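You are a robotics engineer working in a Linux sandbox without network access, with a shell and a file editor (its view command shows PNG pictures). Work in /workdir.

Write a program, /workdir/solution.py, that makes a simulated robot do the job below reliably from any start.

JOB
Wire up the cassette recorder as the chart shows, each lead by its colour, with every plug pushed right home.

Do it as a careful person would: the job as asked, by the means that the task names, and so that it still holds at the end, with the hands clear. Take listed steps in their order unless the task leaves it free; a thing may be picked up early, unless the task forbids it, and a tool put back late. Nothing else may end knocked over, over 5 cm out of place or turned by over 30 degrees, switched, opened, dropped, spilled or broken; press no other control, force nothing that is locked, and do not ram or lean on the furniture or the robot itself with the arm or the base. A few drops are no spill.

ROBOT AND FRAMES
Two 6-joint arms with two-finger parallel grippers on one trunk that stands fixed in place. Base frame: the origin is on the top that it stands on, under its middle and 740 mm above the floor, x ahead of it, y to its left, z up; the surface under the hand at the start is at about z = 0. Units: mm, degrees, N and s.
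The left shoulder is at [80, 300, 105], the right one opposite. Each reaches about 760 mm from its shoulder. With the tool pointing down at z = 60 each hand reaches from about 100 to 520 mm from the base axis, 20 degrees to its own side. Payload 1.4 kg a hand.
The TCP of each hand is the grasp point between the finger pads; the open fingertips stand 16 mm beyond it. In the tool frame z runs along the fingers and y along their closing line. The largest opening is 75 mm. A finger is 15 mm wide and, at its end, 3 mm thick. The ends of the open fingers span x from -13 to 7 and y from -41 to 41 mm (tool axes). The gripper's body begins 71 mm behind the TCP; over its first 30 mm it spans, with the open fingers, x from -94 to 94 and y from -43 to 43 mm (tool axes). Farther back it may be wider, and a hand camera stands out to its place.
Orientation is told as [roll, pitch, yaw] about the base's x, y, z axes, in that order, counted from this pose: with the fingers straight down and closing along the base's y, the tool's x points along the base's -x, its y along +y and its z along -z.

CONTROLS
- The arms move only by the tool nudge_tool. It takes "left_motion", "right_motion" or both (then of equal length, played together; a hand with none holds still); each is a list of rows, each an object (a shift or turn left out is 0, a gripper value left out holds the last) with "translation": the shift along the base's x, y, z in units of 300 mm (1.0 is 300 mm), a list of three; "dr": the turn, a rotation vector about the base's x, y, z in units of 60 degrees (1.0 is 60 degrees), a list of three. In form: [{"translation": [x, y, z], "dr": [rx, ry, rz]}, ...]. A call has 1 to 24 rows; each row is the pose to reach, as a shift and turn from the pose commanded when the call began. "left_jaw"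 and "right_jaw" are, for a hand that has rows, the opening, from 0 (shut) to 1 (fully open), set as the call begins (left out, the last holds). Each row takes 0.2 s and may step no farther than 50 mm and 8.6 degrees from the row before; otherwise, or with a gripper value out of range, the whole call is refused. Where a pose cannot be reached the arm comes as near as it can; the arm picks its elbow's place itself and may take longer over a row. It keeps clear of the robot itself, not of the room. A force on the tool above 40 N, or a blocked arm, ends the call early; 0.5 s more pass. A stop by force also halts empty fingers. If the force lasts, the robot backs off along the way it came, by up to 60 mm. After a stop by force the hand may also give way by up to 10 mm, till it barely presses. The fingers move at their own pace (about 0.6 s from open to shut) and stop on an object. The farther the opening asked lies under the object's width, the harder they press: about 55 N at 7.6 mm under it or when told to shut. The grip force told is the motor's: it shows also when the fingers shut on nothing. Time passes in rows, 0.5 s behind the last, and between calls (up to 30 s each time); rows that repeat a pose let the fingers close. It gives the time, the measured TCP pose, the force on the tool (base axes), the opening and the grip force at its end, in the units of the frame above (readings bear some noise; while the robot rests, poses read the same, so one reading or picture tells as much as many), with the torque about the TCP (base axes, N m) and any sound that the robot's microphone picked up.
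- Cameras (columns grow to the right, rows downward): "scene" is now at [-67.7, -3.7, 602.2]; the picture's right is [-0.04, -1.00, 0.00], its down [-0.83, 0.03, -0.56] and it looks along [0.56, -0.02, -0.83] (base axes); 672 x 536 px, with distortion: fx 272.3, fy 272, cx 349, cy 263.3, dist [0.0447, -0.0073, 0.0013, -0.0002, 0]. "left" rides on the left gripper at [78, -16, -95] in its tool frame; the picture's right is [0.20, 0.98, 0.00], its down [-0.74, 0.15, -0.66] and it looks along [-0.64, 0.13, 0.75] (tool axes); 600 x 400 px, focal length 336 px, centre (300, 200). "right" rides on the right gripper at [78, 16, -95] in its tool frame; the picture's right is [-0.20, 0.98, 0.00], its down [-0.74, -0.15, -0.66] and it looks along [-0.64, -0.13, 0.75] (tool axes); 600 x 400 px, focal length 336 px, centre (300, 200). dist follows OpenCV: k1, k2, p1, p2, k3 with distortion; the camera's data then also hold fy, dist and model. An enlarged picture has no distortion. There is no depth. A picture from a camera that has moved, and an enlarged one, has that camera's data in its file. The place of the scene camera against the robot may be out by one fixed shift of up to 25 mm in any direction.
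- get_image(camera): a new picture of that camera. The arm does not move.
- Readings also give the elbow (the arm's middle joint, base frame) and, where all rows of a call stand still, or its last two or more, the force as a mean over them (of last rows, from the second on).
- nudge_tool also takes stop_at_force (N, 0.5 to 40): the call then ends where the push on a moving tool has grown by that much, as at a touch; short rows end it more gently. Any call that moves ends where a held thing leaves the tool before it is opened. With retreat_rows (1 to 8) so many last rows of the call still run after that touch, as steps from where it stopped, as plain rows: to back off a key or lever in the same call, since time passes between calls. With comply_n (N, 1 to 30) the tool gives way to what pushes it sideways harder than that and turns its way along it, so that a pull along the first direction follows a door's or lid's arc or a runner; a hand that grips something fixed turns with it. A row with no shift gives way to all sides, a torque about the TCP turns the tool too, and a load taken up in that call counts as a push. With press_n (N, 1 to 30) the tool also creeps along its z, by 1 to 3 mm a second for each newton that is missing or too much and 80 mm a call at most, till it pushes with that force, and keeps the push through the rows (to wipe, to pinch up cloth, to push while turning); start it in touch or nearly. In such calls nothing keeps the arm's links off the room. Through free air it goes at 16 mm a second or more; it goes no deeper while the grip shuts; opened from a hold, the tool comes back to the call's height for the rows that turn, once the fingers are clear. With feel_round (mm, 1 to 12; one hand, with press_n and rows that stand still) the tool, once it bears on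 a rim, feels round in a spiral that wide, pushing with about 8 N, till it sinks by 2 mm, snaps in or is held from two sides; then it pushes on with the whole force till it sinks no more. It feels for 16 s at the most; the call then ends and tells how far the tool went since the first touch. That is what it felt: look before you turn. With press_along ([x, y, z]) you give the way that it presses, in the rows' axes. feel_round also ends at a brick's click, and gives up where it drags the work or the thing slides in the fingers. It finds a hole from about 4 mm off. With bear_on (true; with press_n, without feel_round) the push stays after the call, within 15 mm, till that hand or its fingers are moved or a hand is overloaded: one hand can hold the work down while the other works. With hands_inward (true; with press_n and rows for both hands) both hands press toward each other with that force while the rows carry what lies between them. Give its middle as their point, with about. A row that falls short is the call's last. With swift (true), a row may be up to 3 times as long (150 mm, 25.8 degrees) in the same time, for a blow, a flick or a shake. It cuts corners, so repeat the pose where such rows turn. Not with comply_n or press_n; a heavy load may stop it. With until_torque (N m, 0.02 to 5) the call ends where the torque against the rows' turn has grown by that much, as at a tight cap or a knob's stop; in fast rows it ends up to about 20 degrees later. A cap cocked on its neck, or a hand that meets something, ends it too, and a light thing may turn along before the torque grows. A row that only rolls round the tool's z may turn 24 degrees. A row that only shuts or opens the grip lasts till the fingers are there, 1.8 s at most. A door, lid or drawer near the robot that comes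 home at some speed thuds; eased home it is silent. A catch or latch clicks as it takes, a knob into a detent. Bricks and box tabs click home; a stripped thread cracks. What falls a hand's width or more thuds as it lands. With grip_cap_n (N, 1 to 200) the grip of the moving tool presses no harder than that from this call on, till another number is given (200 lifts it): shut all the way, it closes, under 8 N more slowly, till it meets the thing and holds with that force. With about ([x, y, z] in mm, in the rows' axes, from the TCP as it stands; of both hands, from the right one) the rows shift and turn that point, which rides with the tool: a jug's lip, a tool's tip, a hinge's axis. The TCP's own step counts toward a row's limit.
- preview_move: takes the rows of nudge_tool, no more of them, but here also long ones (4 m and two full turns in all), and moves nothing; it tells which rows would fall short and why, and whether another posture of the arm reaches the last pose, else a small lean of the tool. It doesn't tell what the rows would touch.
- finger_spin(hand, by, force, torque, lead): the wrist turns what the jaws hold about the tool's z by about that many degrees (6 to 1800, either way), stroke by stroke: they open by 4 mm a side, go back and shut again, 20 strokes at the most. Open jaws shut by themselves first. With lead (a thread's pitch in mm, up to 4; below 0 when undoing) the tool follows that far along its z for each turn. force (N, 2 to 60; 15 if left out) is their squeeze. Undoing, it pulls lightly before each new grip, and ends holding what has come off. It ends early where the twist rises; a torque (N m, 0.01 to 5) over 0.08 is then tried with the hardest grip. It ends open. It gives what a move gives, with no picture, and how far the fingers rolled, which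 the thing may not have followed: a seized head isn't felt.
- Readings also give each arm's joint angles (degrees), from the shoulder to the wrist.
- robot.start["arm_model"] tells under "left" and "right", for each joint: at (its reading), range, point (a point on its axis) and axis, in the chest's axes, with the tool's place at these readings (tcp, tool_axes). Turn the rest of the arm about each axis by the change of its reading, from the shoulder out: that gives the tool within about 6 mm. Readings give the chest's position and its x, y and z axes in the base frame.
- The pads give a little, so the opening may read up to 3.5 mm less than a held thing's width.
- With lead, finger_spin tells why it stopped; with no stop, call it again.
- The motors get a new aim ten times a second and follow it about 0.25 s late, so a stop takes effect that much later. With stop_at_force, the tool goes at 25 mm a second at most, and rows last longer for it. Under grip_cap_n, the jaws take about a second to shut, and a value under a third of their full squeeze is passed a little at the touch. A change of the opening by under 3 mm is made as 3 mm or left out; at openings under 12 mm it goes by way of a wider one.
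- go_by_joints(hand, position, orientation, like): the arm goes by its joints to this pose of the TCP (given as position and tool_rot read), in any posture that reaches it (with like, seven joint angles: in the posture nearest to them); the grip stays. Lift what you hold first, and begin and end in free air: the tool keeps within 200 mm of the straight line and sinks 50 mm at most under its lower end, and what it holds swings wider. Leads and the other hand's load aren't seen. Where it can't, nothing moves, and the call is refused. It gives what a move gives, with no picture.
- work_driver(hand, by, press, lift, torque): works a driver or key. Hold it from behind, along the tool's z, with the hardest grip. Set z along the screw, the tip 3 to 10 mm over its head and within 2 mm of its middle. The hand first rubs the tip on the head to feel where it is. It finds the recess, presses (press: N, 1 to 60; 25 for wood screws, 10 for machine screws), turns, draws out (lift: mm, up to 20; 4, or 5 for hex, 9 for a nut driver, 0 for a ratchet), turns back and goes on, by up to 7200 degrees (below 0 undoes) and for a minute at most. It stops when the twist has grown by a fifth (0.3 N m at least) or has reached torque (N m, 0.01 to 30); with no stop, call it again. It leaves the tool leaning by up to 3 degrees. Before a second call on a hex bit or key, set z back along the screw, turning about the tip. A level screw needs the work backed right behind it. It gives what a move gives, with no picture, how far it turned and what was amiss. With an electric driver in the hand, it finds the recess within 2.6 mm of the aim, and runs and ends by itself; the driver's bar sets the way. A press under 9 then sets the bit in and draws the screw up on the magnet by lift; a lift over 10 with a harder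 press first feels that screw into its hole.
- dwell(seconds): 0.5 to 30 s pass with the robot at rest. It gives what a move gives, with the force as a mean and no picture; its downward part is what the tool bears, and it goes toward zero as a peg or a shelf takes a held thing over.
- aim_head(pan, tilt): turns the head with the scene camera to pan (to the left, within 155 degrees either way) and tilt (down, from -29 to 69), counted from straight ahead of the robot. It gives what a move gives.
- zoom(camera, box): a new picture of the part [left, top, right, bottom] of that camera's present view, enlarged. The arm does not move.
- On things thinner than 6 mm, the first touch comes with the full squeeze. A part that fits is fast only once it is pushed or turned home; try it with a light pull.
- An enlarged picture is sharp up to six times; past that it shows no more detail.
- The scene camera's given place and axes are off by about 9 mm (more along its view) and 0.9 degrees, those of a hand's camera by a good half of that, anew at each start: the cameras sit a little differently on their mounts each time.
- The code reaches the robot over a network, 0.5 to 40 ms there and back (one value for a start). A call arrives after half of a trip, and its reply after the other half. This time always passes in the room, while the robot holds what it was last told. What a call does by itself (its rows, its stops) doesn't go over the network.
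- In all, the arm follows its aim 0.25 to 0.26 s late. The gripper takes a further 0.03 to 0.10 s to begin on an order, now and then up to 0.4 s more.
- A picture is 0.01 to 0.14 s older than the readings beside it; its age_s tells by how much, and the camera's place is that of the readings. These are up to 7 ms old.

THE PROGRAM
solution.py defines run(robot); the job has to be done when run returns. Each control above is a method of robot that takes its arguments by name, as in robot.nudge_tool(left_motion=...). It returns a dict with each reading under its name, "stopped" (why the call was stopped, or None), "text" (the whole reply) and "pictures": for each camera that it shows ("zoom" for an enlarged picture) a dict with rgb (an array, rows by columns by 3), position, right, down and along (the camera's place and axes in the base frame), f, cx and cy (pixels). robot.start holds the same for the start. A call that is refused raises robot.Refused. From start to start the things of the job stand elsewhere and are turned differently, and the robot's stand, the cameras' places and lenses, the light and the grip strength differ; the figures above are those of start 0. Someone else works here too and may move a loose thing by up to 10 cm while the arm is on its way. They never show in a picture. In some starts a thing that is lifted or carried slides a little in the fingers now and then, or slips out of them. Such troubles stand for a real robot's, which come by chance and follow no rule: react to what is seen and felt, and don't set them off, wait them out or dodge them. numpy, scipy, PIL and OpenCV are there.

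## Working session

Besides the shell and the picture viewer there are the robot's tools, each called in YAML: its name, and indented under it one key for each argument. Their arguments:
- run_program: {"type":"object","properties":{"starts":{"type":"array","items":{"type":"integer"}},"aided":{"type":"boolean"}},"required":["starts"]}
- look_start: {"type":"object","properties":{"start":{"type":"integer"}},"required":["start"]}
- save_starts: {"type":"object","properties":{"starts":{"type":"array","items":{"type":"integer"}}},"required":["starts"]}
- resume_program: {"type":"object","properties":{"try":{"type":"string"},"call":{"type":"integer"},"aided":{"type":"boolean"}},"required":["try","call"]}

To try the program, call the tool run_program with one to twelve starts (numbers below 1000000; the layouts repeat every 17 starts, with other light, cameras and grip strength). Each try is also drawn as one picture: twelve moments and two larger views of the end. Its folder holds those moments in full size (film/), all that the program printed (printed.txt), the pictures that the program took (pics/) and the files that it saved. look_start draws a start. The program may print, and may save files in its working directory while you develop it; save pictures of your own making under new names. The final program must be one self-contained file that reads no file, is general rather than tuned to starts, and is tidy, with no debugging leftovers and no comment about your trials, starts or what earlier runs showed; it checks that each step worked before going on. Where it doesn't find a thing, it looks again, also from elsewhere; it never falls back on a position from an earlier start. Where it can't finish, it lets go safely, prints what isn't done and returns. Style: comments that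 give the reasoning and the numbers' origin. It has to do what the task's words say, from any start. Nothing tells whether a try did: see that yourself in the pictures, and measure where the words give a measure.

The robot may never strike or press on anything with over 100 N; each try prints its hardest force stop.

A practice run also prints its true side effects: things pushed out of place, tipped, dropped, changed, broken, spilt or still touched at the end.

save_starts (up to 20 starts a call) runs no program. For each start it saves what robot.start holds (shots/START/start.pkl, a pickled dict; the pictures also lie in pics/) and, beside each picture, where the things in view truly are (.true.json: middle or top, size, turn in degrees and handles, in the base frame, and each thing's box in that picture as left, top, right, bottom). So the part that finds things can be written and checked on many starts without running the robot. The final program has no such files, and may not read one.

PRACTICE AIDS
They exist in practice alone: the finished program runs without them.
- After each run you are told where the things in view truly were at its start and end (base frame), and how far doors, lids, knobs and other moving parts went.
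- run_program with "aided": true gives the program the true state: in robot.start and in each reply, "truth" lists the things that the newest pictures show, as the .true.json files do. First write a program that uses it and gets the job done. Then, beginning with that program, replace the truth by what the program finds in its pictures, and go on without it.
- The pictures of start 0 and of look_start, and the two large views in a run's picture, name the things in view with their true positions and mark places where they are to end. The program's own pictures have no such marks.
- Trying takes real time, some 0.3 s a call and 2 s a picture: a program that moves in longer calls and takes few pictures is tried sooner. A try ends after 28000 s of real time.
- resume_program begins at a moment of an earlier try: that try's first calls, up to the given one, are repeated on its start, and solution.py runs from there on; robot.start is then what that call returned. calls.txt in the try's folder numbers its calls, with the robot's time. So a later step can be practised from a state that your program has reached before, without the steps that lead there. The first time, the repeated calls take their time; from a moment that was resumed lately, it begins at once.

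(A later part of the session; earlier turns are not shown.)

run_program:
  starts: [48,60,22,18,61,62,66,67,68,71,72,36]

```text
start 48: the program ran to its end; ended at 1012 s after 808 calls; force stops 0; side effects: none; picture: runs/025_start48/film.png
truly, at the start (base frame, mm): white lead middle [212.0, 130.0, 5.0]; white plug middle [314.0, 137.0, 6.0], turned -104.0 degrees; white plug middle [299.0, 79.0, 6.0], turned -105.0 degrees; red lead middle [241.0, -4.0, 3.0]; red plug middle [339.0, 26.0, 6.0], turned -90.0 degrees; red plug middle [339.0, -34.0, 6.0], turned -90.0 degrees; blue lead middle [188.0, 191.0, 4.0]; blue plug middle [265.0, 262.0, 6.0], turned -63.0 degrees; blue plug middle [286.0, 206.0, 7.0], turned -63.0 degrees; green lead middle [170.0, -305.0, 3.0]; green plug middle [264.0, -267.0, 6.0], turned -85.0 degrees; green plug middle [269.0, -327.0, 6.0], turned -85.0 degrees; yellow lead middle [186.0, -110.0, 3.0]; yellow plug middle [270.0, -51.0, 6.0], turned -73.0 degrees; yellow plug middle [288.0, -109.0, 6.0], turned -73.0 degrees; black lead middle [234.0, -143.0, 4.0]
truly, at the end (base frame, mm): white lead middle [304.0, 97.0, 20.0]; white plug middle [393.0, 174.0, 38.0], turned -90.0 degrees; white plug middle [393.0, 19.0, 38.0], turned -90.0 degrees; red lead middle [303.0, 51.0, 21.0]; red plug middle [393.0, 126.0, 38.0], turned -90.0 degrees; red plug middle [393.0, -25.0, 38.0], turned -90.0 degrees; blue lead middle [310.0, 157.0, 21.0]; blue plug middle [393.0, 250.0, 38.0], turned -90.0 degrees; blue plug middle [393.0, 63.0, 38.0], turned -90.0 degrees; green lead middle [312.0, -257.0, 24.0]; green plug middle [393.0, -157.0, 38.0], turned -90.0 degrees; green plug middle [393.0, -354.0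, 38.0], turned -90.0 degrees; yellow lead middle [303.0, -142.0, 20.0]; yellow plug middle [393.0, -69.0, 38.0], turned -90.0 degrees; yellow plug middle [393.0, -215.0, 38.0], turned -90.0 degrees; black lead middle [304.0, -197.0, 27.0]
All six leads are plugged in and home.

start 60: the program ran to its end; ended at 846 s after 668 calls; force stops 0; side effects: none; picture: runs/025_start60/film.png
truly, at the start (base frame, mm): white lead middle [225.0, 121.0, 3.0]; white plug middle [303.0, 186.0, 6.0], turned -67.0 degrees; white plug middle [326.0, 131.0, 6.0], turned -67.0 degrees; red lead middle [241.0, 33.0, 3.0]; red plug middle [336.0, 71.0, 6.0], turned -86.0 degrees; red plug middle [341.0, 11.0, 6.0], turned -86.0 degrees; blue lead middle [245.0, 328.0, 3.0]; blue plug middle [344.0, 352.0, 6.0], turned -94.0 degrees; blue plug middle [340.0, 292.0, 6.0], turned -94.0 degrees; green lead middle [194.0, -288.0, 3.0]; green plug middle [285.0, -241.0, 6.0], turned -80.0 degrees; green plug middle [295.0, -301.0, 6.0], turned -80.0 degrees; yellow lead middle [201.0, -78.0, 5.0]; yellow plug middle [292.0, -29.0, 6.0], turned -78.0 degrees; yellow plug middle [300.0, -86.0, 6.0], turned -79.0 degrees; black lead middle [217.0, -148.0, 4.0]
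truly, at the end (base frame, mm): white lead middle [304.0, 147.0, 20.0]; white plug middle [393.0, 224.0, 38.0], turned -90.0 degrees; white plug middle [393.0, 69.0, 38.0], turned -90.0 degrees; red lead middle [303.0, 101.0, 21.0]; red plug middle [393.0, 176.0, 38.0], turned -90.0 degrees; red plug middle [393.0, 25.0, 38.0], turned -90.0 degrees; blue lead middle [308.0, 206.0, 25.0]; blue plug middle [393.0, 300.0, 38.0], turned -90.0 degrees; blue plug middle [393.0, 113.0, 38.0], turned -90.0 degrees; green lead middle [311.0, -206.0, 21.0]; green plug middle [393.0, -107.0, 37.0], turned -91.0 degrees; green plug middle [393.0, -304.0, 38.0], turned -90.0 degrees; yellow lead middle [364.0, -78.0, 39.0]; yellow plug middle [393.0, -19.0, 38.0], turned -90.0 degrees; yellow plug middle [393.0, -164.0, 38.0], turned -92.0 degrees; black lead middle [338.0, -123.0, 37.0]
All six leads are plugged in and home.

start 22: the program ran to its end; ended at 778 s after 604 calls; force stops 0; side effects: none; picture: runs/025_start22/film.png
truly, at the start (base frame, mm): white lead middle [166.0, 111.0, 4.0]; white plug middle [270.0, 127.0, 6.0], turned -99.0 degrees; white plug middle [250.0, 49.0, 7.0], turned -109.0 degrees; red lead middle [233.0, 46.0, 3.0]; red plug middle [333.0, 64.0, 6.0], turned -102.0 degrees; red plug middle [327.0, 4.0, 6.0], turned -96.0 degrees; blue lead middle [228.0, 268.0, 3.0]; blue plug middle [325.0, 298.0, 6.0], turned -90.0 degrees; blue plug middle [325.0, 238.0, 6.0], turned -90.0 degrees; green lead middle [241.0, -330.0, 3.0]; green plug middle [339.0, -302.0, 6.0], turned -92.0 degrees; green plug middle [338.0, -362.0, 6.0], turned -92.0 degrees; yellow lead middle [220.0, -69.0, 3.0]; yellow plug middle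 [319.0, -44.0, 6.0], turned -93.0 degrees; yellow plug middle [316.0, -104.0, 6.0], turned -93.0 degrees; black lead middle [203.0, -226.0, 3.0]
truly, at the end (base frame, mm): white lead middle [304.0, 96.0, 21.0]; white plug middle [393.0, 174.0, 38.0], turned -90.0 degrees; white plug middle [393.0, 19.0, 38.0], turned -90.0 degrees; red lead middle [304.0, 51.0, 20.0]; red plug middle [393.0, 126.0, 38.0], turned -90.0 degrees; red plug middle [393.0, -25.0, 38.0], turned -90.0 degrees; blue lead middle [308.0, 157.0, 24.0]; blue plug middle [393.0, 250.0, 38.0], turned -90.0 degrees; blue plug middle [393.0, 63.0, 38.0], turned -90.0 degrees; green lead middle [310.0, -256.0, 25.0]; green plug middle [393.0, -157.0, 38.0], turned -90.0 degrees; green plug middle [393.0, -354.0, 38.0], turned -90.0 degrees; yellow lead middle [303.0, -143.0, 20.0]; yellow plug middle [393.0, -69.0, 38.0], turned -90.0 degrees; yellow plug middle [393.0, -215.0, 38.0], turned -90.0 degrees; black lead middle [306.0, -197.0, 20.0]
All six leads are plugged in and home.

start 18: the program ran to its end; ended at 804 s after 626 calls; force stops 0; side effects: none; picture: runs/025_start18/film.png
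truly, at the start (base frame, mm): white lead middle [225.0, 105.0, 3.0]; white plug middle [314.0, 155.0, 6.0], turned -78.0 degrees; white plug middle [326.0, 97.0, 6.0], turned -78.0 degrees; red lead middle [226.0, 17.0, 3.0]; red plug middle [327.0, 31.0, 6.0], turned -100.0 degrees; red plug middle [317.0, -28.0, 6.0], turned -100.0 degrees; blue lead middle [237.0, 246.0, 3.0]; blue plug middle [330.0, 287.0, 6.0], turned -83.0 degrees; blue plug middle [337.0, 227.0, 6.0], turned -83.0 degrees; green lead middle [163.0, -349.0, 3.0]; green plug middle [243.0, -285.0, 6.0], turned -69.0 degrees; green plug middle [265.0, -341.0, 6.0], turned -69.0 degrees; yellow lead middle [191.0, -115.0, 3.0]; yellow plug middle [286.0, -78.0, 6.0], turned -86.0 degrees; yellow plug middle [290.0, -138.0, 6.0], turned -86.0 degrees; black lead middle [249.0, -262.0, 3.0]
truly, at the end (base frame, mm): white lead middle [304.0, 96.0, 20.0]; white plug middle [393.0, 174.0, 38.0], turned -90.0 degrees; white plug middle [393.0, 19.0, 38.0], turned -90.0 degrees; red lead middle [303.0, 50.0, 21.0]; red plug middle [393.0, 126.0, 38.0], turned -90.0 degrees; red plug middle [393.0, -25.0, 38.0], turned -90.0 degrees; blue lead middle [308.0, 157.0, 25.0]; blue plug middle [393.0, 250.0, 38.0], turned -90.0 degrees; blue plug middle [393.0, 63.0, 38.0], turned -90.0 degrees; green lead middle [310.0, -256.0, 25.0]; green plug middle [393.0, -157.0, 38.0], turned -90.0 degrees; green plug middle [393.0, -354.0, 38.0], turned -91.0 degrees; yellow lead middle [303.0, -142.0, 20.0]; yellow plug middle [393.0, -69.0, 38.0], turned -90.0 degrees; yellow plug middle [393.0, -215.0, 38.0], turned -90.0 degrees; black lead middle [306.0, -200.0, 19.0]
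All six leads are plugged in and home.

start 61: the program ran to its end; ended at 785 s after 601 calls; force stops 0; side effects: none; picture: runs/025_start61/film.png
truly, at the start (base frame, mm): white lead middle [168.0, 26.0, 4.0]; white plug middle [259.0, 72.0, 6.0], turned -81.0 degrees; white plug middle [268.0, 12.0, 7.0], turned -81.0 degrees; red lead middle [249.0, 26.0, 3.0]; red plug middle [348.0, 52.0, 6.0], turned -93.0 degrees; red plug middle [345.0, -8.0, 6.0], turned -93.0 degrees; blue lead middle [231.0, 240.0, 3.0]; blue plug middle [328.0, 272.0, 6.0], turned -89.0 degrees; blue plug middle [329.0, 212.0, 6.0], turned -89.0 degrees; green lead middle [175.0, -373.0, 3.0]; green plug middle [258.0, -313.0, 6.0], turned -71.0 degrees; green plug middle [277.0, -370.0, 6.0], turned -71.0 degrees; yellow lead middle [195.0, -104.0, 3.0]; yellow plug middle [286.0, -59.0, 6.0], turned -81.0 degrees; yellow plug middle [296.0, -118.0, 6.0], turned -81.0 degrees; black lead middle [258.0, -214.0, 3.0]
truly, at the end (base frame, mm): white lead middle [304.0, 94.0, 21.0]; white plug middle [393.0, 174.0, 38.0], turned -90.0 degrees; white plug middle [393.0, 19.0, 38.0], turned -90.0 degrees; red lead middle [304.0, 51.0, 20.0]; red plug middle [393.0, 126.0, 38.0], turned -90.0 degrees; red plug middle [393.0, -25.0, 38.0], turned -90.0 degrees; blue lead middle [309.0, 157.0, 24.0]; blue plug middle [393.0, 250.0, 38.0], turned -90.0 degrees; blue plug middle [393.0, 63.0, 38.0], turned -90.0 degrees; green lead middle [311.0, -256.0, 24.0]; green plug middle [393.0, -157.0, 38.0], turned -90.0 degrees; green plug middle [393.0, -354.0, 38.0], turned -90.0 degrees; yellow lead middle [302.0, -143.0, 22.0]; yellow plug middle [393.0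, -69.0, 38.0], turned -90.0 degrees; yellow plug middle [393.0, -215.0, 38.0], turned -90.0 degrees; black lead middle [306.0, -196.0, 20.0]
All six leads are plugged in and home.

start 62: the program ran to its end; ended at 775 s after 620 calls; force stops 0; side effects: none; picture: runs/025_start62/film.png
truly, at the start (base frame, mm): white lead middle [173.0, 12.0, 3.0]; white plug middle [273.0, 34.0, 6.0], turned -95.0 degrees; white plug middle [268.0, -26.0, 6.0], turned -95.0 degrees; red lead middle [254.0, -89.0, 3.0]; red plug middle [344.0, -40.0, 6.0], turned -79.0 degrees; red plug middle [356.0, -99.0, 6.0], turned -79.0 degrees; blue lead middle [223.0, 155.0, 3.0]; blue plug middle [325.0, 159.0, 6.0], turned -105.0 degrees; blue plug middle [309.0, 101.0, 6.0], turned -105.0 degrees; green lead middle [150.0, -435.0, 3.0]; green plug middle [236.0, -381.0, 6.0], turned -75.0 degrees; green plug middle [251.0, -439.0, 6.0], turned -75.0 degrees; yellow lead middle [206.0, -227.0, 3.0]; yellow plug middle [302.0, -190.0, 6.0], turned -86.0 degrees; yellow plug middle [306.0, -250.0, 6.0], turned -86.0 degrees; black lead middle [166.0, -345.0, 3.0]
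truly, at the end (base frame, mm): white lead middle [304.0, -4.0, 21.0]; white plug middle [393.0, 74.0, 38.0], turned -90.0 degrees; white plug middle [393.0, -81.0, 38.0], turned -90.0 degrees; red lead middle [304.0, -49.0, 20.0]; red plug middle [393.0, 26.0, 38.0], turned -90.0 degrees; red plug middle [393.0, -125.0, 38.0], turned -90.0 degrees; blue lead middle [308.0, 57.0, 24.0]; blue plug middle [393.0, 150.0, 38.0], turned -90.0 degrees; blue plug middle [393.0, -37.0, 38.0], turned -90.0 degrees; green lead middle [310.0, -355.0, 25.0]; green plug middle [393.0, -257.0, 38.0], turned -91.0 degrees; green plug middle [393.0, -454.0, 38.0], turned -90.0 degrees; yellow lead middle [303.0, -241.0, 20.0]; yellow plug middle [393.0, -169.0, 38.0], turned -90.0 degrees; yellow plug middle [393.0, -315.0, 38.0], turned -90.0 degrees; black lead middle [306.0, -296.0, 21.0]
All six leads are plugged in and home.

start 66: the program ran to its end; ended at 674 s after 521 calls; force stops 0; side effects: none; picture: runs/025_start66/film.png
truly, at the start (base frame, mm): white lead middle [237.0, 117.0, 3.0]; white plug middle [337.0, 138.0, 6.0], turned -96.0 degrees; white plug middle [331.0, 78.0, 6.0], turned -96.0 degrees; red lead middle [259.0, -3.0, 3.0]; red plug middle [357.0, 27.0, 6.0], turned -90.0 degrees; red plug middle [357.0, -33.0, 6.0], turned -90.0 degrees; blue lead middle [255.0, 225.0, 3.0]; blue plug middle [348.0, 268.0, 6.0], turned -82.0 degrees; blue plug middle [356.0, 209.0, 6.0], turned -82.0 degrees; green lead middle [222.0, -350.0, 3.0]; green plug middle [318.0, -316.0, 6.0], turned -88.0 degrees; green plug middle [320.0, -376.0, 6.0], turned -88.0 degrees; yellow lead middle [255.0, -118.0, 3.0]; yellow plug middle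 [353.0, -87.0, 6.0], turned -90.0 degrees; yellow plug middle [353.0, -147.0, 6.0], turned -90.0 degrees; black lead middle [248.0, -265.0, 3.0]
truly, at the end (base frame, mm): white lead middle [304.0, 97.0, 20.0]; white plug middle [393.0, 174.0, 38.0], turned -90.0 degrees; white plug middle [393.0, 19.0, 38.0], turned -91.0 degrees; red lead middle [303.0, 52.0, 21.0]; red plug middle [393.0, 126.0, 38.0], turned -90.0 degrees; red plug middle [393.0, -25.0, 38.0], turned -91.0 degrees; blue lead middle [308.0, 156.0, 24.0]; blue plug middle [393.0, 250.0, 38.0], turned -91.0 degrees; blue plug middle [393.0, 63.0, 38.0], turned -90.0 degrees; green lead middle [310.0, -256.0, 25.0]; green plug middle [393.0, -157.0, 38.0], turned -90.0 degrees; green plug middle [393.0, -354.0, 38.0], turned -90.0 degrees; yellow lead middle [303.0, -141.0, 20.0]; yellow plug middle [393.0, -69.0, 38.0], turned -90.0 degrees; yellow plug middle [393.0, -215.0, 38.0], turned -90.0 degrees; black lead middle [305.0, -196.0, 22.0]
All six leads are plugged in and home.

start 67: the program ran to its end; ended at 783 s after 614 calls; force stops 0; side effects: none; picture: runs/025_start67/film.png
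truly, at the start (base frame, mm): white lead middle [177.0, 85.0, 3.0]; white plug middle [264.0, 137.0, 6.0], turned -77.0 degrees; white plug middle [278.0, 78.0, 6.0], turned -77.0 degrees; red lead middle [222.0, 0.0, 3.0]; red plug middle [319.0, 31.0, 6.0], turned -89.0 degrees; red plug middle [320.0, -29.0, 6.0], turned -89.0 degrees; blue lead middle [242.0, 227.0, 3.0]; blue plug middle [342.0, 247.0, 6.0], turned -96.0 degrees; blue plug middle [336.0, 187.0, 6.0], turned -96.0 degrees; green lead middle [170.0, -294.0, 3.0]; green plug middle [272.0, -300.0, 6.0], turned -111.0 degrees; green plug middle [251.0, -356.0, 6.0], turned -111.0 degrees; yellow lead middle [205.0, -85.0, 3.0]; yellow plug middle [307.0, -82.0, 6.0], turned -106.0 degrees; yellow plug middle [291.0, -140.0, 6.0], turned -106.0 degrees; black lead middle [240.0, -243.0, 3.0]
truly, at the end (base frame, mm): white lead middle [304.0, 97.0, 20.0]; white plug middle [393.0, 174.0, 38.0], turned -90.0 degrees; white plug middle [393.0, 19.0, 38.0], turned -90.0 degrees; red lead middle [303.0, 51.0, 21.0]; red plug middle [393.0, 126.0, 38.0], turned -90.0 degrees; red plug middle [393.0, -25.0, 38.0], turned -90.0 degrees; blue lead middle [308.0, 156.0, 24.0]; blue plug middle [393.0, 250.0, 38.0], turned -90.0 degrees; blue plug middle [393.0, 63.0, 38.0], turned -90.0 degrees; green lead middle [310.0, -256.0, 26.0]; green plug middle [393.0, -157.0, 38.0], turned -90.0 degrees; green plug middle [393.0, -354.0, 38.0], turned -90.0 degrees; yellow lead middle [303.0, -143.0, 20.0]; yellow plug middle [393.0, -69.0, 38.0], turned -90.0 degrees; yellow plug middle [393.0, -215.0, 38.0], turned -90.0 degrees; black lead middle [306.0, -189.0, 23.0]
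All six leads are plugged in and home.

start 68: the program ran to its end; ended at 688 s after 531 calls; force stops 0; side effects: none; picture: runs/025_start68/film.png
truly, at the start (base frame, mm): white lead middle [229.0, 98.0, 3.0]; white plug middle [316.0, 151.0, 6.0], turned -76.0 degrees; white plug middle [331.0, 93.0, 6.0], turned -76.0 degrees; red lead middle [215.0, -8.0, 3.0]; red plug middle [310.0, 31.0, 6.0], turned -85.0 degrees; red plug middle [315.0, -28.0, 6.0], turned -85.0 degrees; blue lead middle [177.0, 239.0, 3.0]; blue plug middle [276.0, 262.0, 6.0], turned -94.0 degrees; blue plug middle [272.0, 202.0, 6.0], turned -94.0 degrees; green lead middle [245.0, -361.0, 3.0]; green plug middle [324.0, -298.0, 6.0], turned -69.0 degrees; green plug middle [346.0, -353.0, 6.0], turned -69.0 degrees; yellow lead middle [227.0, -121.0, 3.0]; yellow plug middle [318.0, -75.0, 6.0], turned -81.0 degrees; yellow plug middle [328.0, -134.0, 6.0], turned -81.0 degrees; black lead middle [196.0, -199.0, 3.0]
truly, at the end (base frame, mm): white lead middle [304.0, 96.0, 20.0]; white plug middle [393.0, 174.0, 38.0], turned -90.0 degrees; white plug middle [393.0, 19.0, 38.0], turned -90.0 degrees; red lead middle [303.0, 51.0, 21.0]; red plug middle [393.0, 126.0, 38.0], turned -90.0 degrees; red plug middle [393.0, -25.0, 38.0], turned -90.0 degrees; blue lead middle [308.0, 157.0, 25.0]; blue plug middle [393.0, 250.0, 38.0], turned -90.0 degrees; blue plug middle [393.0, 63.0, 38.0], turned -90.0 degrees; green lead middle [310.0, -255.0, 25.0]; green plug middle [393.0, -157.0, 38.0], turned -90.0 degrees; green plug middle [393.0, -354.0, 38.0], turned -90.0 degrees; yellow lead middle [303.0, -142.0, 21.0]; yellow plug middle [393.0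, -69.0, 38.0], turned -90.0 degrees; yellow plug middle [393.0, -215.0, 38.0], turned -90.0 degrees; black lead middle [306.0, -197.0, 20.0]
All six leads are plugged in and home.

start 71: the program ran to its end; ended at 730 s after 563 calls; force stops 0; side effects: none; picture: runs/025_start71/film.png
truly, at the start (base frame, mm): white lead middle [168.0, 211.0, 3.0]; white plug middle [269.0, 224.0, 6.0], turned -100.0 degrees; white plug middle [259.0, 165.0, 6.0], turned -100.0 degrees; red lead middle [210.0, 83.0, 3.0]; red plug middle [305.0, 120.0, 6.0], turned -86.0 degrees; red plug middle [309.0, 61.0, 6.0], turned -86.0 degrees; blue lead middle [187.0, 322.0, 3.0]; blue plug middle [283.0, 355.0, 6.0], turned -88.0 degrees; blue plug middle [285.0, 295.0, 6.0], turned -88.0 degrees; green lead middle [196.0, -233.0, 3.0]; green plug middle [297.0, -219.0, 6.0], turned -99.0 degrees; green plug middle [288.0, -278.0, 6.0], turned -99.0 degrees; yellow lead middle [215.0, -3.0, 3.0]; yellow plug middle [315.0, 20.0, 6.0], turned -94.0 degrees; yellow plug middle [310.0, -40.0, 6.0], turned -94.0 degrees; black lead middle [235.0, -121.0, 3.0]
truly, at the end (base frame, mm): white lead middle [304.0, 196.0, 20.0]; white plug middle [393.0, 274.0, 38.0], turned -90.0 degrees; white plug middle [393.0, 119.0, 38.0], turned -90.0 degrees; red lead middle [303.0, 151.0, 21.0]; red plug middle [393.0, 226.0, 38.0], turned -90.0 degrees; red plug middle [393.0, 75.0, 38.0], turned -90.0 degrees; blue lead middle [308.0, 257.0, 25.0]; blue plug middle [393.0, 350.0, 38.0], turned -90.0 degrees; blue plug middle [393.0, 163.0, 38.0], turned -90.0 degrees; green lead middle [310.0, -156.0, 26.0]; green plug middle [393.0, -57.0, 38.0], turned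 -90.0 degrees; green plug middle [393.0, -254.0, 38.0], turned -90.0 degrees; yellow lead middle [303.0, -42.0, 20.0]; yellow plug middle [393.0, 31.0, 38.0], turned -90.0 degrees; yellow plug middle [393.0, -115.0, 38.0], turned -90.0 degrees; black lead middle [306.0, -97.0, 20.0]
All six leads are plugged in and home.

start 72: the program ran to its end; ended at 704 s after 541 calls; force stops 0; side effects: none; picture: runs/025_start72/film.png
truly, at the start (base frame, mm): white lead middle [169.0, 125.0, 3.0]; white plug middle [270.0, 140.0, 6.0], turned -99.0 degrees; white plug middle [261.0, 81.0, 6.0], turned -99.0 degrees; red lead middle [159.0, 29.0, 3.0]; red plug middle [261.0, 40.0, 6.0], turned -101.0 degrees; red plug middle [249.0, -19.0, 6.0], turned -101.0 degrees; blue lead middle [183.0, 243.0, 3.0]; blue plug middle [285.0, 243.0, 6.0], turned -108.0 degrees; blue plug middle [267.0, 185.0, 6.0], turned -108.0 degrees; green lead middle [206.0, -335.0, 3.0]; green plug middle [303.0, -305.0, 6.0], turned -90.0 degrees; green plug middle [303.0, -365.0, 6.0], turned -90.0 degrees; yellow lead middle [151.0, -121.0, 3.0]; yellow plug middle [239.0, -69.0, 6.0], turned -77.0 degrees; yellow plug middle [253.0, -127.0, 6.0], turned -77.0 degrees; black lead middle [208.0, -194.0, 3.0]
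truly, at the end (base frame, mm): white lead middle [254.0, 97.0, 20.0]; white plug middle [343.0, 174.0, 38.0], turned -90.0 degrees; white plug middle [343.0, 19.0, 38.0], turned -91.0 degrees; red lead middle [253.0, 51.0, 21.0]; red plug middle [343.0, 126.0, 38.0], turned -90.0 degrees; red plug middle [343.0, -25.0, 38.0], turned -90.0 degrees; blue lead middle [258.0, 156.0, 24.0]; blue plug middle [343.0, 250.0, 38.0], turned -90.0 degrees; blue plug middle [343.0, 63.0, 38.0], turned -90.0 degrees; green lead middle [260.0, -255.0, 25.0]; green plug middle [343.0, -157.0, 38.0], turned -90.0 degrees; green plug middle [343.0, -354.0, 38.0], turned -90.0 degrees; yellow lead middle [253.0, -142.0, 20.0]; yellow plug middle [343.0, -69.0, 38.0], turned -90.0 degrees; yellow plug middle [343.0, -215.0, 38.0], turned -90.0 degrees; black lead middle [256.0, -197.0, 20.0]
All six leads are plugged in and home.

start 36: the program ran to its end; ended at 1011 s after 788 calls; force stops 2, the hardest at 40 N; side effects: none; picture: runs/025_start36/film.png
truly, at the start (base frame, mm): white lead middle [216.0, 208.0, 3.0]; white plug middle [305.0, 258.0, 6.0], turned -78.0 degrees; white plug middle [317.0, 199.0, 6.0], turned -78.0 degrees; red lead middle [222.0, 76.0, 3.0]; red plug middle [310.0, 129.0, 6.0], turned -76.0 degrees; red plug middle [324.0, 71.0, 6.0], turned -76.0 degrees; blue lead middle [212.0, 315.0, 3.0]; blue plug middle [293.0, 376.0, 6.0], turned -70.0 degrees; blue plug middle [313.0, 319.0, 6.0], turned -70.0 degrees; green lead middle [252.0, -248.0, 3.0]; green plug middle [338.0, -193.0, 6.0], turned -75.0 degrees; green plug middle [354.0, -251.0, 6.0], turned -75.0 degrees; yellow lead middle [221.0, -14.0,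 3.0]; yellow plug middle [317.0, 22.0, 6.0], turned -87.0 degrees; yellow plug middle [321.0, -38.0, 6.0], turned -87.0 degrees; black lead middle [149.0, -58.0, 4.0]
truly, at the end (base frame, mm): white lead middle [304.0, 197.0, 20.0]; white plug middle [393.0, 274.0, 38.0], turned -90.0 degrees; white plug middle [393.0, 119.0, 38.0], turned -90.0 degrees; red lead middle [303.0, 151.0, 21.0]; red plug middle [393.0, 226.0, 38.0], turned -90.0 degrees; red plug middle [393.0, 75.0, 38.0], turned -91.0 degrees; blue lead middle [308.0, 257.0, 25.0]; blue plug middle [393.0, 350.0, 38.0], turned -90.0 degrees; blue plug middle [393.0, 163.0, 38.0], turned -90.0 degrees; green lead middle [312.0, -157.0, 20.0]; green plug middle [393.0, -57.0, 38.0], turned -90.0 degrees; green plug middle [393.0, -254.0, 38.0], turned -91.0 degrees; yellow lead middle [306.0, -56.0, 20.0]; yellow plug middle [393.0, 31.0, 38.0], turned -90.0 degrees; yellow plug middle [393.0, -115.0, 38.0], turned -90.0 degrees; black lead middle [307.0, -85.0, 23.0]
All six leads are plugged in and home.
```

```bash
cd /workdir && cp -r src src025 && python3 sm.py -q $(ls runs | grep ^025_) | cut -c1-250
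```

```text
== 025_start18
93 T2+10 5(-58,-2,-46)l c0.07/0 r2.41 PINCH[1.5 4.2 12.2 7.9] H(27 -10 -0 0.67) L3.0 L1.9 L1.3 E(4.3 -0.1 0.1) P20/19N:0.4
200 T5+7 3(-34,264,7)l c0.06/0 r2.05 SLIDE[-20 0 0] H(27 -10 -0 0.48) L2.2 L2.3 L1.5 E(6.2 -0.2 0.7) P20/20N:0.5
269 T7+5 11(-129,-289,21)N c0.01/0 r1.98 SHIFT[11 right -129. -289.2 21 -95. -293.4 33 -14 -25. 0. 21.0]
328 T8+4 9(-88,-116,-39)r c0.19/0 r2.02 SLIDE[-10 0 0] H(29 -10 -0 0.63) L1.8 E(5.1 -0.4 -0.1) P24/20N:-0.7
362 T9+3 7(-69,-142,21)r c1.0/0 r2.16 SHIFT[7 right -69.2 -142.1 21 -80. -67. 43 -5 -25. 0. 21.0] SLIDE[20 20 0]
384 T9+3 7(-85,-76,46)r c0.04/0 r1.32 PINCH[1.5 2.9 12.2 7.7] d(3.2 -1.5) H(26 -10 -1 0.64) L2.1 L2.4 E(2.4 -0.4 -0.2) P20/21N:0.3
420 T10+2 8(-151,-156,78)r c1.13/0 r2.02 SHIFT[8 right -150.8 -156.5 78 -50. -247. 46 -5 -25. 0. 21.0] SLIDE[-40 30 0]
503 T12+0 
== 025_start22
99 T2+10 7(-87,-134,31)r c0.0/0 r2.22 PINCH[3.0 2.3 12.3 8.4] H(31 -10 -0 0.51) L2.3 E(1.8 -0.2 -1.1) P20/21N:0.3
136 T3+9 9(-77,-58,-3)r c0.11/0 r2.21 SLIDE[0 10 0] H(28 -10 0 0.71) L1.9 E(6.4 0. 0.) P20/20N:-0.3
172 T4+8 8(-45,-247,7)r c0.29/0 r2.11 SLIDE[0 -10 0] H(26 -10 -0 0.53) L2.2 E(4.5 0.1 0.1) P20/19N:0.2
207 T5+7 0(-69,346,4)l c0.0/0 r1.83 PINCH[1.5 3.3 12.3 6.4] H(28 -10 -0 0.69) L1.3 L1.8 L2.9 ASIDE[0 -50. 335.6 -5]
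379 T9+3 2(-60,109,-10)l c0.14/0 r1.07 SHIFT[5 left -65.5 49.5 -6 -80. 28.9 -16 -14 -25. 0. 21.0] d(-2.6 1.1)
466 T11+1 3(-32,272,13)l c0.12/0 r0.29 SLIDE[-20 0 0] H(28 -10 0 0.53) L1.4 E(5.6 -0. -0.2) P20/19N:-0.8
497 T12+0 
== 025_start36
94 T2+10 5(-40,-4,-41)l c0.07/0 r1.58 PINCH[1.5 2.3 12.5 6.3] SLIDE[-10 0 0] H(27 -10 4 0.66) L2.3 L3.1 L1.5 E(4.7 0.1 -0.1) P20/21N:0.1
238 T6+6 11(-39,-300,15)r c0.0/0 r2.03 SLIDE[-10 0 0] H(26 -10 0 0.68) L1.7 E(5.1 0. -0.2) P20/20N:-0.3
273 T7+5 8(-52,-239,14)r c0.0/0 r1.95 STOP[right stopped in row 1 right hand: the force on the tool pas]
358 T9+3 10(-141,-115,17)r c0.28/0 r1.87 SLIDE[10 0 0] STOP[right stopped in row 3 right hand: the force on the tool pas] ASIDE[10 -50. -197.5 31]
412 T10+2 7(-41,-118,-27)r c1.01/0 r2.08 SHIFT[7 left -41.3 -118.2 -27 -95. -9. 20 -32 -25. 0. 21.0] d(-1.4 4.8) SLIDE[-20 30 0]
433 T10+2 7(-96,-10,19)l c0.05/0 r0.96 PINCH[1.5 1.8 12.5 6.2] H(27 -10 0 0.54) L2.1 L3.1 L3.1 ASIDE[7 -80. 7.1 17]
464 T10+2 7(-79,8,21)l c0.07/0 r1.04 PINCH[1.5 2.5 12.5 5.7] SLIDE[-20 0 0] H(27 -10 0 0.53) L2.3 L1.4 L2.6 ASIDE[7 -110. 7.7 32]
495 T10+2 7(-106,6,30)l c0.01/1 r1.1 PINCH[1.5 1.9 12.5 6.8] SLIDE[-10 0 0] H(28 -10 0 0.55) L1.6 L1.9 L2.6 ASIDE[7 -110. -31.7 22]
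526 T10+2 7(-104,-30,17)l c0.19/0 r1.32 PINCH[1.5 4.4 12.0 8.3] SLIDE[0 10 0] H(28 -10 0 0.55) L2.1 L1.2 E(3.9 -0. 0.1) P20/20N:0.8
561 T11+1 10(-65,-192,-32)r c1.12/0 r1.12 SHIFT[10 left -65.3 -191.5 -32 -95. -126. -33 -14 -25. 0. 21.0] SLIDE[0 -10 0]
582 T11+1 10(-94,-130,-36)r c0.51/0 r0.52 STOP[right None right hand out of reach approached as far as the ]
598 T11+1 10(-94,-130,-35)r c0.5/1 r0.51 SLIDE[-20 10 0] H(31 -10 -0 0.51) L1.7 L1.4 L1.2 E(5.2 -0.2 0.1) P20/16N:-1.9
631 T12+0 
== 025_start48
60 T1+11 3(-56,232,-5)l c0.03/0 r2.43 PINCH[1.5 3.3 12.5 6.4] H(26 -10 0 0.52) L2.4 E(7.3 0.3 0.2) P20/22N:0.3
135 T3+9 2(-54,73,0)l c0.02/0 r2.93 SHIFT[4 left -103.6 117.1 -47 -95. 101. -46 -14 -25. 0. 21.0] SLIDE[0 -10 0]
233 T5+7 5(-55,8,-45)l c0.06/0 r1.74 H(27 -10 0 0.60) L2.3 L2.1 L3.4 ASIDE[5 -50. -17. -50]
266 T5+7 5(-49,-18,-49)l c0.01/0 r1.74 H(26 -11 0 0.58) L3.2 L1.8 L3.8 ASIDE[5 -80. 3. -52]
434 T9+3 9(-45,-105,18)r c2.0/0 r3.3 SHIFT[9 right -45.1 -105.4 18 -50. -172. -13 -22 -25. 0. 21.0] d(1.1 2.8) SLIDE[0 20 0]
457 T9+3 7(-25,-92,24)N c1.02/0 r3.04 SHIFT[7 right -25. -92.1 24 -50. -193. 4 -14 -46. 0. 31.0] SLIDE[-30 10 0]
480 T9+3 7(-29,-124,19)r c1.84/0 r3.35 SHIFT[7 right -28.7 -124.2 19 -80. -173. 30 -14 -46. 0. 21.0] d(0.2 5.8) SLIDE[-10 30 0]
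503 T9+3 7(-82,-168,32)r c0.21/0 r1.99 SLIDE[-10 0 0] H(24 -10 1 0.54) L1.7 E(3.4 0. 0.3) P20/19N:-0.6
536 T10+2 9(-39,-158,-30)r c0.95/0 r1.77 SHIFT[9 left -39.1 -158.3 -30 -50. -192. -43 -14 -46. 0. 21.0] d(-0.9 4.9) SLIDE[0 -10 0]
622 T12+0 !11:3.9 PROUD[11 right 0] d(-0.3 2.1) P20/20N:0.2
644 T12+0 
== 025_start60
21 T0+12 1(-91,188,23)l c0.0/0 r1.81 PINCH[1.5 2.0 12.2 7.1] H(27 -10 -0 0.54) L1.2 L1.9 L1.3 E(3.3 -0.4 0.) P20/22N:1.5
134 T3+9 5(-54,4,-46)l c0.05/0 r1.61 H(27 -10 0 0.61) L2.8 L3.4 L2.6 ASIDE[5 -50. -17. -50]
307 T7+5 7(-51,-156,5)r c1.01/0 r1.89 SHIFT[7 right -51. -155.7 5 -50. -91.2 20 -5 -46. 0. 21.0] d(0.8 15.9) W0.0
329 T7+5 !9:0.9 PROUD[9 right 0] d(1.4 2.3) P20/16N:0.8
420 T9+3 7(-19,-146,32)N c1.0/0 r1.5 SHIFT[7 right -19.3 -146.2 32 -50. -183. 28 -22 -46. 0. 31.0] W12.5 SLIDE[-30 30 0]
442 T9+3 7(-28,-171,24)r c1.02/0 r1.47 PINCH[1.5 3.7 12.5 6.1] d(5. -2.) SLIDE[-30 -10 0] H(29 -10 1 0.61) L3.4 L1.8 L1.8 E(3.7 -0.4 0.3) P32/32N:2.0
512 T11+1 8(-85,-217,36)r c0.01/0 r0.03 SLIDE[-20 0 0] H(27 -11 2 0.50) E(4.6 -0.4 -1.) P20/19N:0.4
541 T12+0 
== 025_start61
56 T1+11 7(-40,-128,4)r c0.0/0 r2.36 SLIDE[-10 0 0] H(25 -10 1 0.59) L1.4 L2.1 L2.1 E(3.7 -0. 0.2) P20/20N:0.3
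168 T4+8 10(-36,-192,-24)r c0.03/0 r2.1 SLIDE[-10 0 0] H(28 -10 0 0.56) E(5.2 0.1 -0.1) P20/19N:-0.9
201 T5+7 9(-97,-69,9)r c0.34/0 r1.98 SLIDE[0 10 0] H(26 -10 1 0.73) L1.4 E(7.1 0.1 0.2) P20/20N:0.3
268 T7+5 4(-124,62,9)l c0.88/0 r1.95 SLIDE[0 10 0] H(27 -11 1 0.65) L1.8 E(4.4 -0.1 0.1) P20/21N:0.3
302 T8+4 1(-150,156,42)L c0.04/0 r1.04 H(31 -15 4 0.36) ASIDE[1 -95. 166. 24]
327 T8+4 1(-88,169,25)l c0.02/0 r0.71 H(26 -10 1 0.47) L1.5 E(-0.6 -0.4 -1.3) H(25 -10 1 0.46) L1.3 L1.2 E(6. -0.3 -0.1) P32/32N:2.0
371 T9+3 5(-40,38,-13)r c0.18/0 r0.96 SLIDE[-10 0 0] H(26 -10 0 0.69) E(5.9 0. 0.2) P20/20N:0.3
402 T10+2 2(-32,102,8)l c0.47/0 r0.81 SLIDE[-20 10 0] H(27 -10 0 0.65) L1.9 L1.5 E(6.6 0.2 0.3) P20/22N:0.1
436 T11+1 3(-43,245,-5)l c0.19/0 r0.19 SLIDE[-10 0 0] H(26 -10 0 0.50) L1.9 L1.8 L3.3 ASIDE[3 -65. 237. -19]
466 T11+1 3(-65,238,-19)l c0.06/0 r0.06 SLIDE[-20 0 0] H(26 -10 1 0.51) L2.7 E(4.3 -0.3 -0.2) P20/21N:0.1
497 T12+0 
== 025_start62
21 T0+12 5(-37,50,11)r c0.0/0 r2.77 SLIDE[-10 0 0] H(27 -10 0 0.69) L2.2 L2.8 L1.3 E(5.6 0.5 0.) P20/22N:0.1
230 T6+6 7(-155,-122,26)N c0.01/0 r2.19 SHIFT[7 right -154.7 -122.1 26 -95. -25.9 27 -14 0. 0. 21.0] d(-0.3 1.9)
254 T6+6 7(-94,-26,25)r c0.07/0 r2.0 SLIDE[-10 -10 0] H(25 -10 2 0.67) L1.8 E(2.9 0.3 -0.4) P20/24N:-0.1
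358 T9+3 3(-67,224,-24)l c0.39/0 r1.25 SLIDE[-30 0 0] H(26 -11 1 0.51) L1.6 L3.0 L1.3 E(7.1 0.2 -0.) P20/20N:0.1
392 T10+2 8(-157,-231,14)N c0.01/0 r0.85 SHIFT[8 right -156.9 -230.7 14 -95. -248.8 -13 -14 -25. 0. 21.0]
413 T10+2 11(-134,-298,-15)N c0.0/0 r0.33 SHIFT[11 right -134. -298.1 -15 -95. -298.2 -1 -14 -25. 0. 21.0]
466 T11+1 8(-77,-222,31)R c0.43/0 r0.43 SLIDE[0 -20 0] H(35 -10 -0 0.56) L2.2 E(7.4 0.4 0.1) P20/21N:-1.2
497 T12+0 
== 025_start66
58 T1+11 2(-36,74,0)l c0.02/0 r1.12 SLIDE[-10 0 0] H(26 -10 0 0.68) E(6.8 0.3 0.3) P20/21N:0.4
131 T3+9 6(-39,-40,0)r c0.0/0 r1.04 SLIDE[-10 0 0] H(26 -10 0 0.73) L1.6 E(6.8 0. 0.2) P20/21N:0.0
167 T4+8 7(-69,-147,19)r c0.02/0 r1.09 PINCH[1.5 1.9 12.4 6.6] H(28 -10 -0 0.67) L1.5 E(1.6 -0.2 -1.1) H(28 -10 -0 0.67) E(3.3 0.1 0.3) P20/21N:0.2
210 T5+7 9(-37,-105,-11)r c0.11/0 r0.95 SLIDE[-10 0 0] H(26 -10 1 0.67) L1.4 E(4.1 0.2 -0.1) P20/22N:0.6
314 T8+4 10(-43,-209,-34)r c0.38/0 r0.95 SLIDE[0 -10 0] H(26 -10 0 0.55) L1.6 E(2.9 0.2 -0.4) P20/20N:-0.2
347 T9+3 5(-39,11,-42)l c0.15/0 r0.57 SLIDE[-10 0 0] H(26 -11 1 0.56) E(5. 0.4 0.2) P20/20N:0.6
377 T10+2 3(-37,258,8)l c0.05/0 r0.31 SLIDE[-10 0 0] H(26 -10 0 0.63) E(6.4 0.4 0.3) P20/22N:0.7
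436 T12+0 
== 025_start67
125 T3+9 11(-143,-313,-21)N c0.0/0 r2.19 SHIFT[11 right -143.1 -312.9 -21 -95. -316.9 -4 -14 0. 0. 21.0] d(0.2 2.3)
150 T3+9 7(-70,-149,17)r c0.0/0 r1.94 SHIFT[9 right -102.6 -95.9 -15 -80. -118.2 -12 -14 -25. 0. 21.0]
175 T3+9 7(-70,-149,17)r c0.07/0 r1.31 PINCH[1.5 1.2 12.3 6.0] H(28 -10 0 0.64) L1.5 L1.3 E(3.8 -0.2 0.1) P20/21N:0.6
321 T7+5 8(-98,-218,43)r c0.17/0 r1.18 SLIDE[-10 0 0] H(27 -10 0 0.62) L2.6 L1.8 E(4.5 0.1 0.1) P20/19N:0.1
357 T8+4 10(-44,-216,-28)r c0.19/0 r0.91 PINCH[3.0 4.6 12.3 5.6] H(28 -10 0 0.65) L2.2 L1.7 L1.7 E(1.6 0.3 -1.1) H(28 -10 0 0.64) L1.6 L1.7 E(2. -0.3 -0.7) P20/22N:0.3
437 T10+2 3(-57,233,-5)l c0.47/0 r0.62 SLIDE[0 10 0] H(25 -10 1 0.65) L2.3 E(3.8 -0.2 -0.) P24/25N:0.4
503 T12+0 
== 025_start68
21 T0+12 9(-65,-85,10)r c0.02/0 r2.02 H(28 -10 0 0.72) L1.3 L2.4 L1.4 E(1.4 -0.6 -1.2) H(28 -10 0 0.74) L1.8 E(7.3 -0. 0.2) P20/21N:-0.4
103 T2+10 6(-45,-0,42)r c0.15/0 r1.61 PINCH[1.5 4.8 12.2 8.7] H(26 -10 1 0.73) E(5. -0.1 0.2) P20/20N:0.2
241 T6+6 5(-53,-6,-47)l c0.1/0 r0.91 PINCH[1.5 4.9 12.4 6.5] SLIDE[-20 0 0] H(26 -10 -0 0.65) L1.6 E(5.3 0.1 0.3) P20/21N:0.4
343 T9+3 3(-83,213,-32)l c0.25/0 r0.48 SLIDE[-40 0 0] H(26 -11 1 0.49) E(6.5 0.1 0.2) P20/19N:0.4
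373 T10+2 8(-69,-246,22)r c0.05/0 r0.23 SLIDE[-20 0 0] H(28 -10 0 0.69) L1.7 E(3.9 0.1 0.) P20/23N:0.5
436 T12+0 
== 025_start71
21 T0+12 10(-58,-188,6)r c0.0/0 r2.12 PINCH[1.5 3.1 12.5 7.1] d(2.9 -1.5) H(27 -10 0 0.65) E(3.3 0. -0.) P20/20N:0.4
92 T2+10 7(-65,-122,28)r c0.12/0 r1.77 PINCH[1.5 2.3 12.6 3.7] H(31 -10 -1 0.52) L1.3 L1.3 E(5.8 -0.5 -0.) P20/19N:-2.4
268 T7+5 2(-88,68,4)l c0.5/0 r1.06 SLIDE[0 -20 0] H(27 -10 0 0.71) E(4.7 0.1 -0.2) P20/22N:-0.1
300 T8+4 5(-82,-0,-51)l c0.01/0 r0.55 SLIDE[-10 0 0] H(25 -10 0 0.60) E(4.4 0.5 0.2) P20/20N:0.3
331 T9+3 3(-100,212,-42)l c0.11/0 r0.34 SLIDE[-30 0 0] H(28 -10 0 0.63) L1.9 L1.3 L1.4 E(5.9 0.4 0.3) P20/21N:0.3
399 T11+1 8(-62,-240,19)r c0.2/0 r0.2 SLIDE[-30 0 0] H(25 -10 1 0.53) L2.4 L1.4 L2.6 ASIDE[8 -50. -257. 7]
459 T12+0 
== 025_start72
21 T0+12 10(-41,-188,-6)r c0.0/0 r1.57 SLIDE[-10 0 0] H(28 -10 0 0.61) L3.9 L1.9 L1.2 E(2.5 -0.7 -1.) P20/19N:-0.3
97 T2+10 9(-69,-104,-28)r c0.18/0 r1.64 SLIDE[-10 0 0] H(30 -10 1 0.61) L2.5 E(7. -0.4 -0.2) P20/20N:-1.3
237 T6+6 5(-94,18,-53)l c0.03/0 r1.47 H(26 -10 1 0.53) E(0.5 -2.5 0.6) H(26 -10 1 0.53) E(3.5 0.3 0.1) P24/24N:-0.9
276 T7+5 7(-34,-124,17)r c0.54/0 r1.22 PINCH[1.5 1.6 12.2 5.3] SLIDE[-10 10 0] H(32 -10 0 0.49) E(6.9 -0.7 -0.5) P20/17N:-3.4
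373 T10+2 8(-39,-258,0)r c0.15/0 r0.36 SLIDE[10 10 0] H(26 -10 0 0.66) L4.1 L3.1 L1.8 E(6. -0.1 0.2) P20/22N:0.1
440 T12+0 
```

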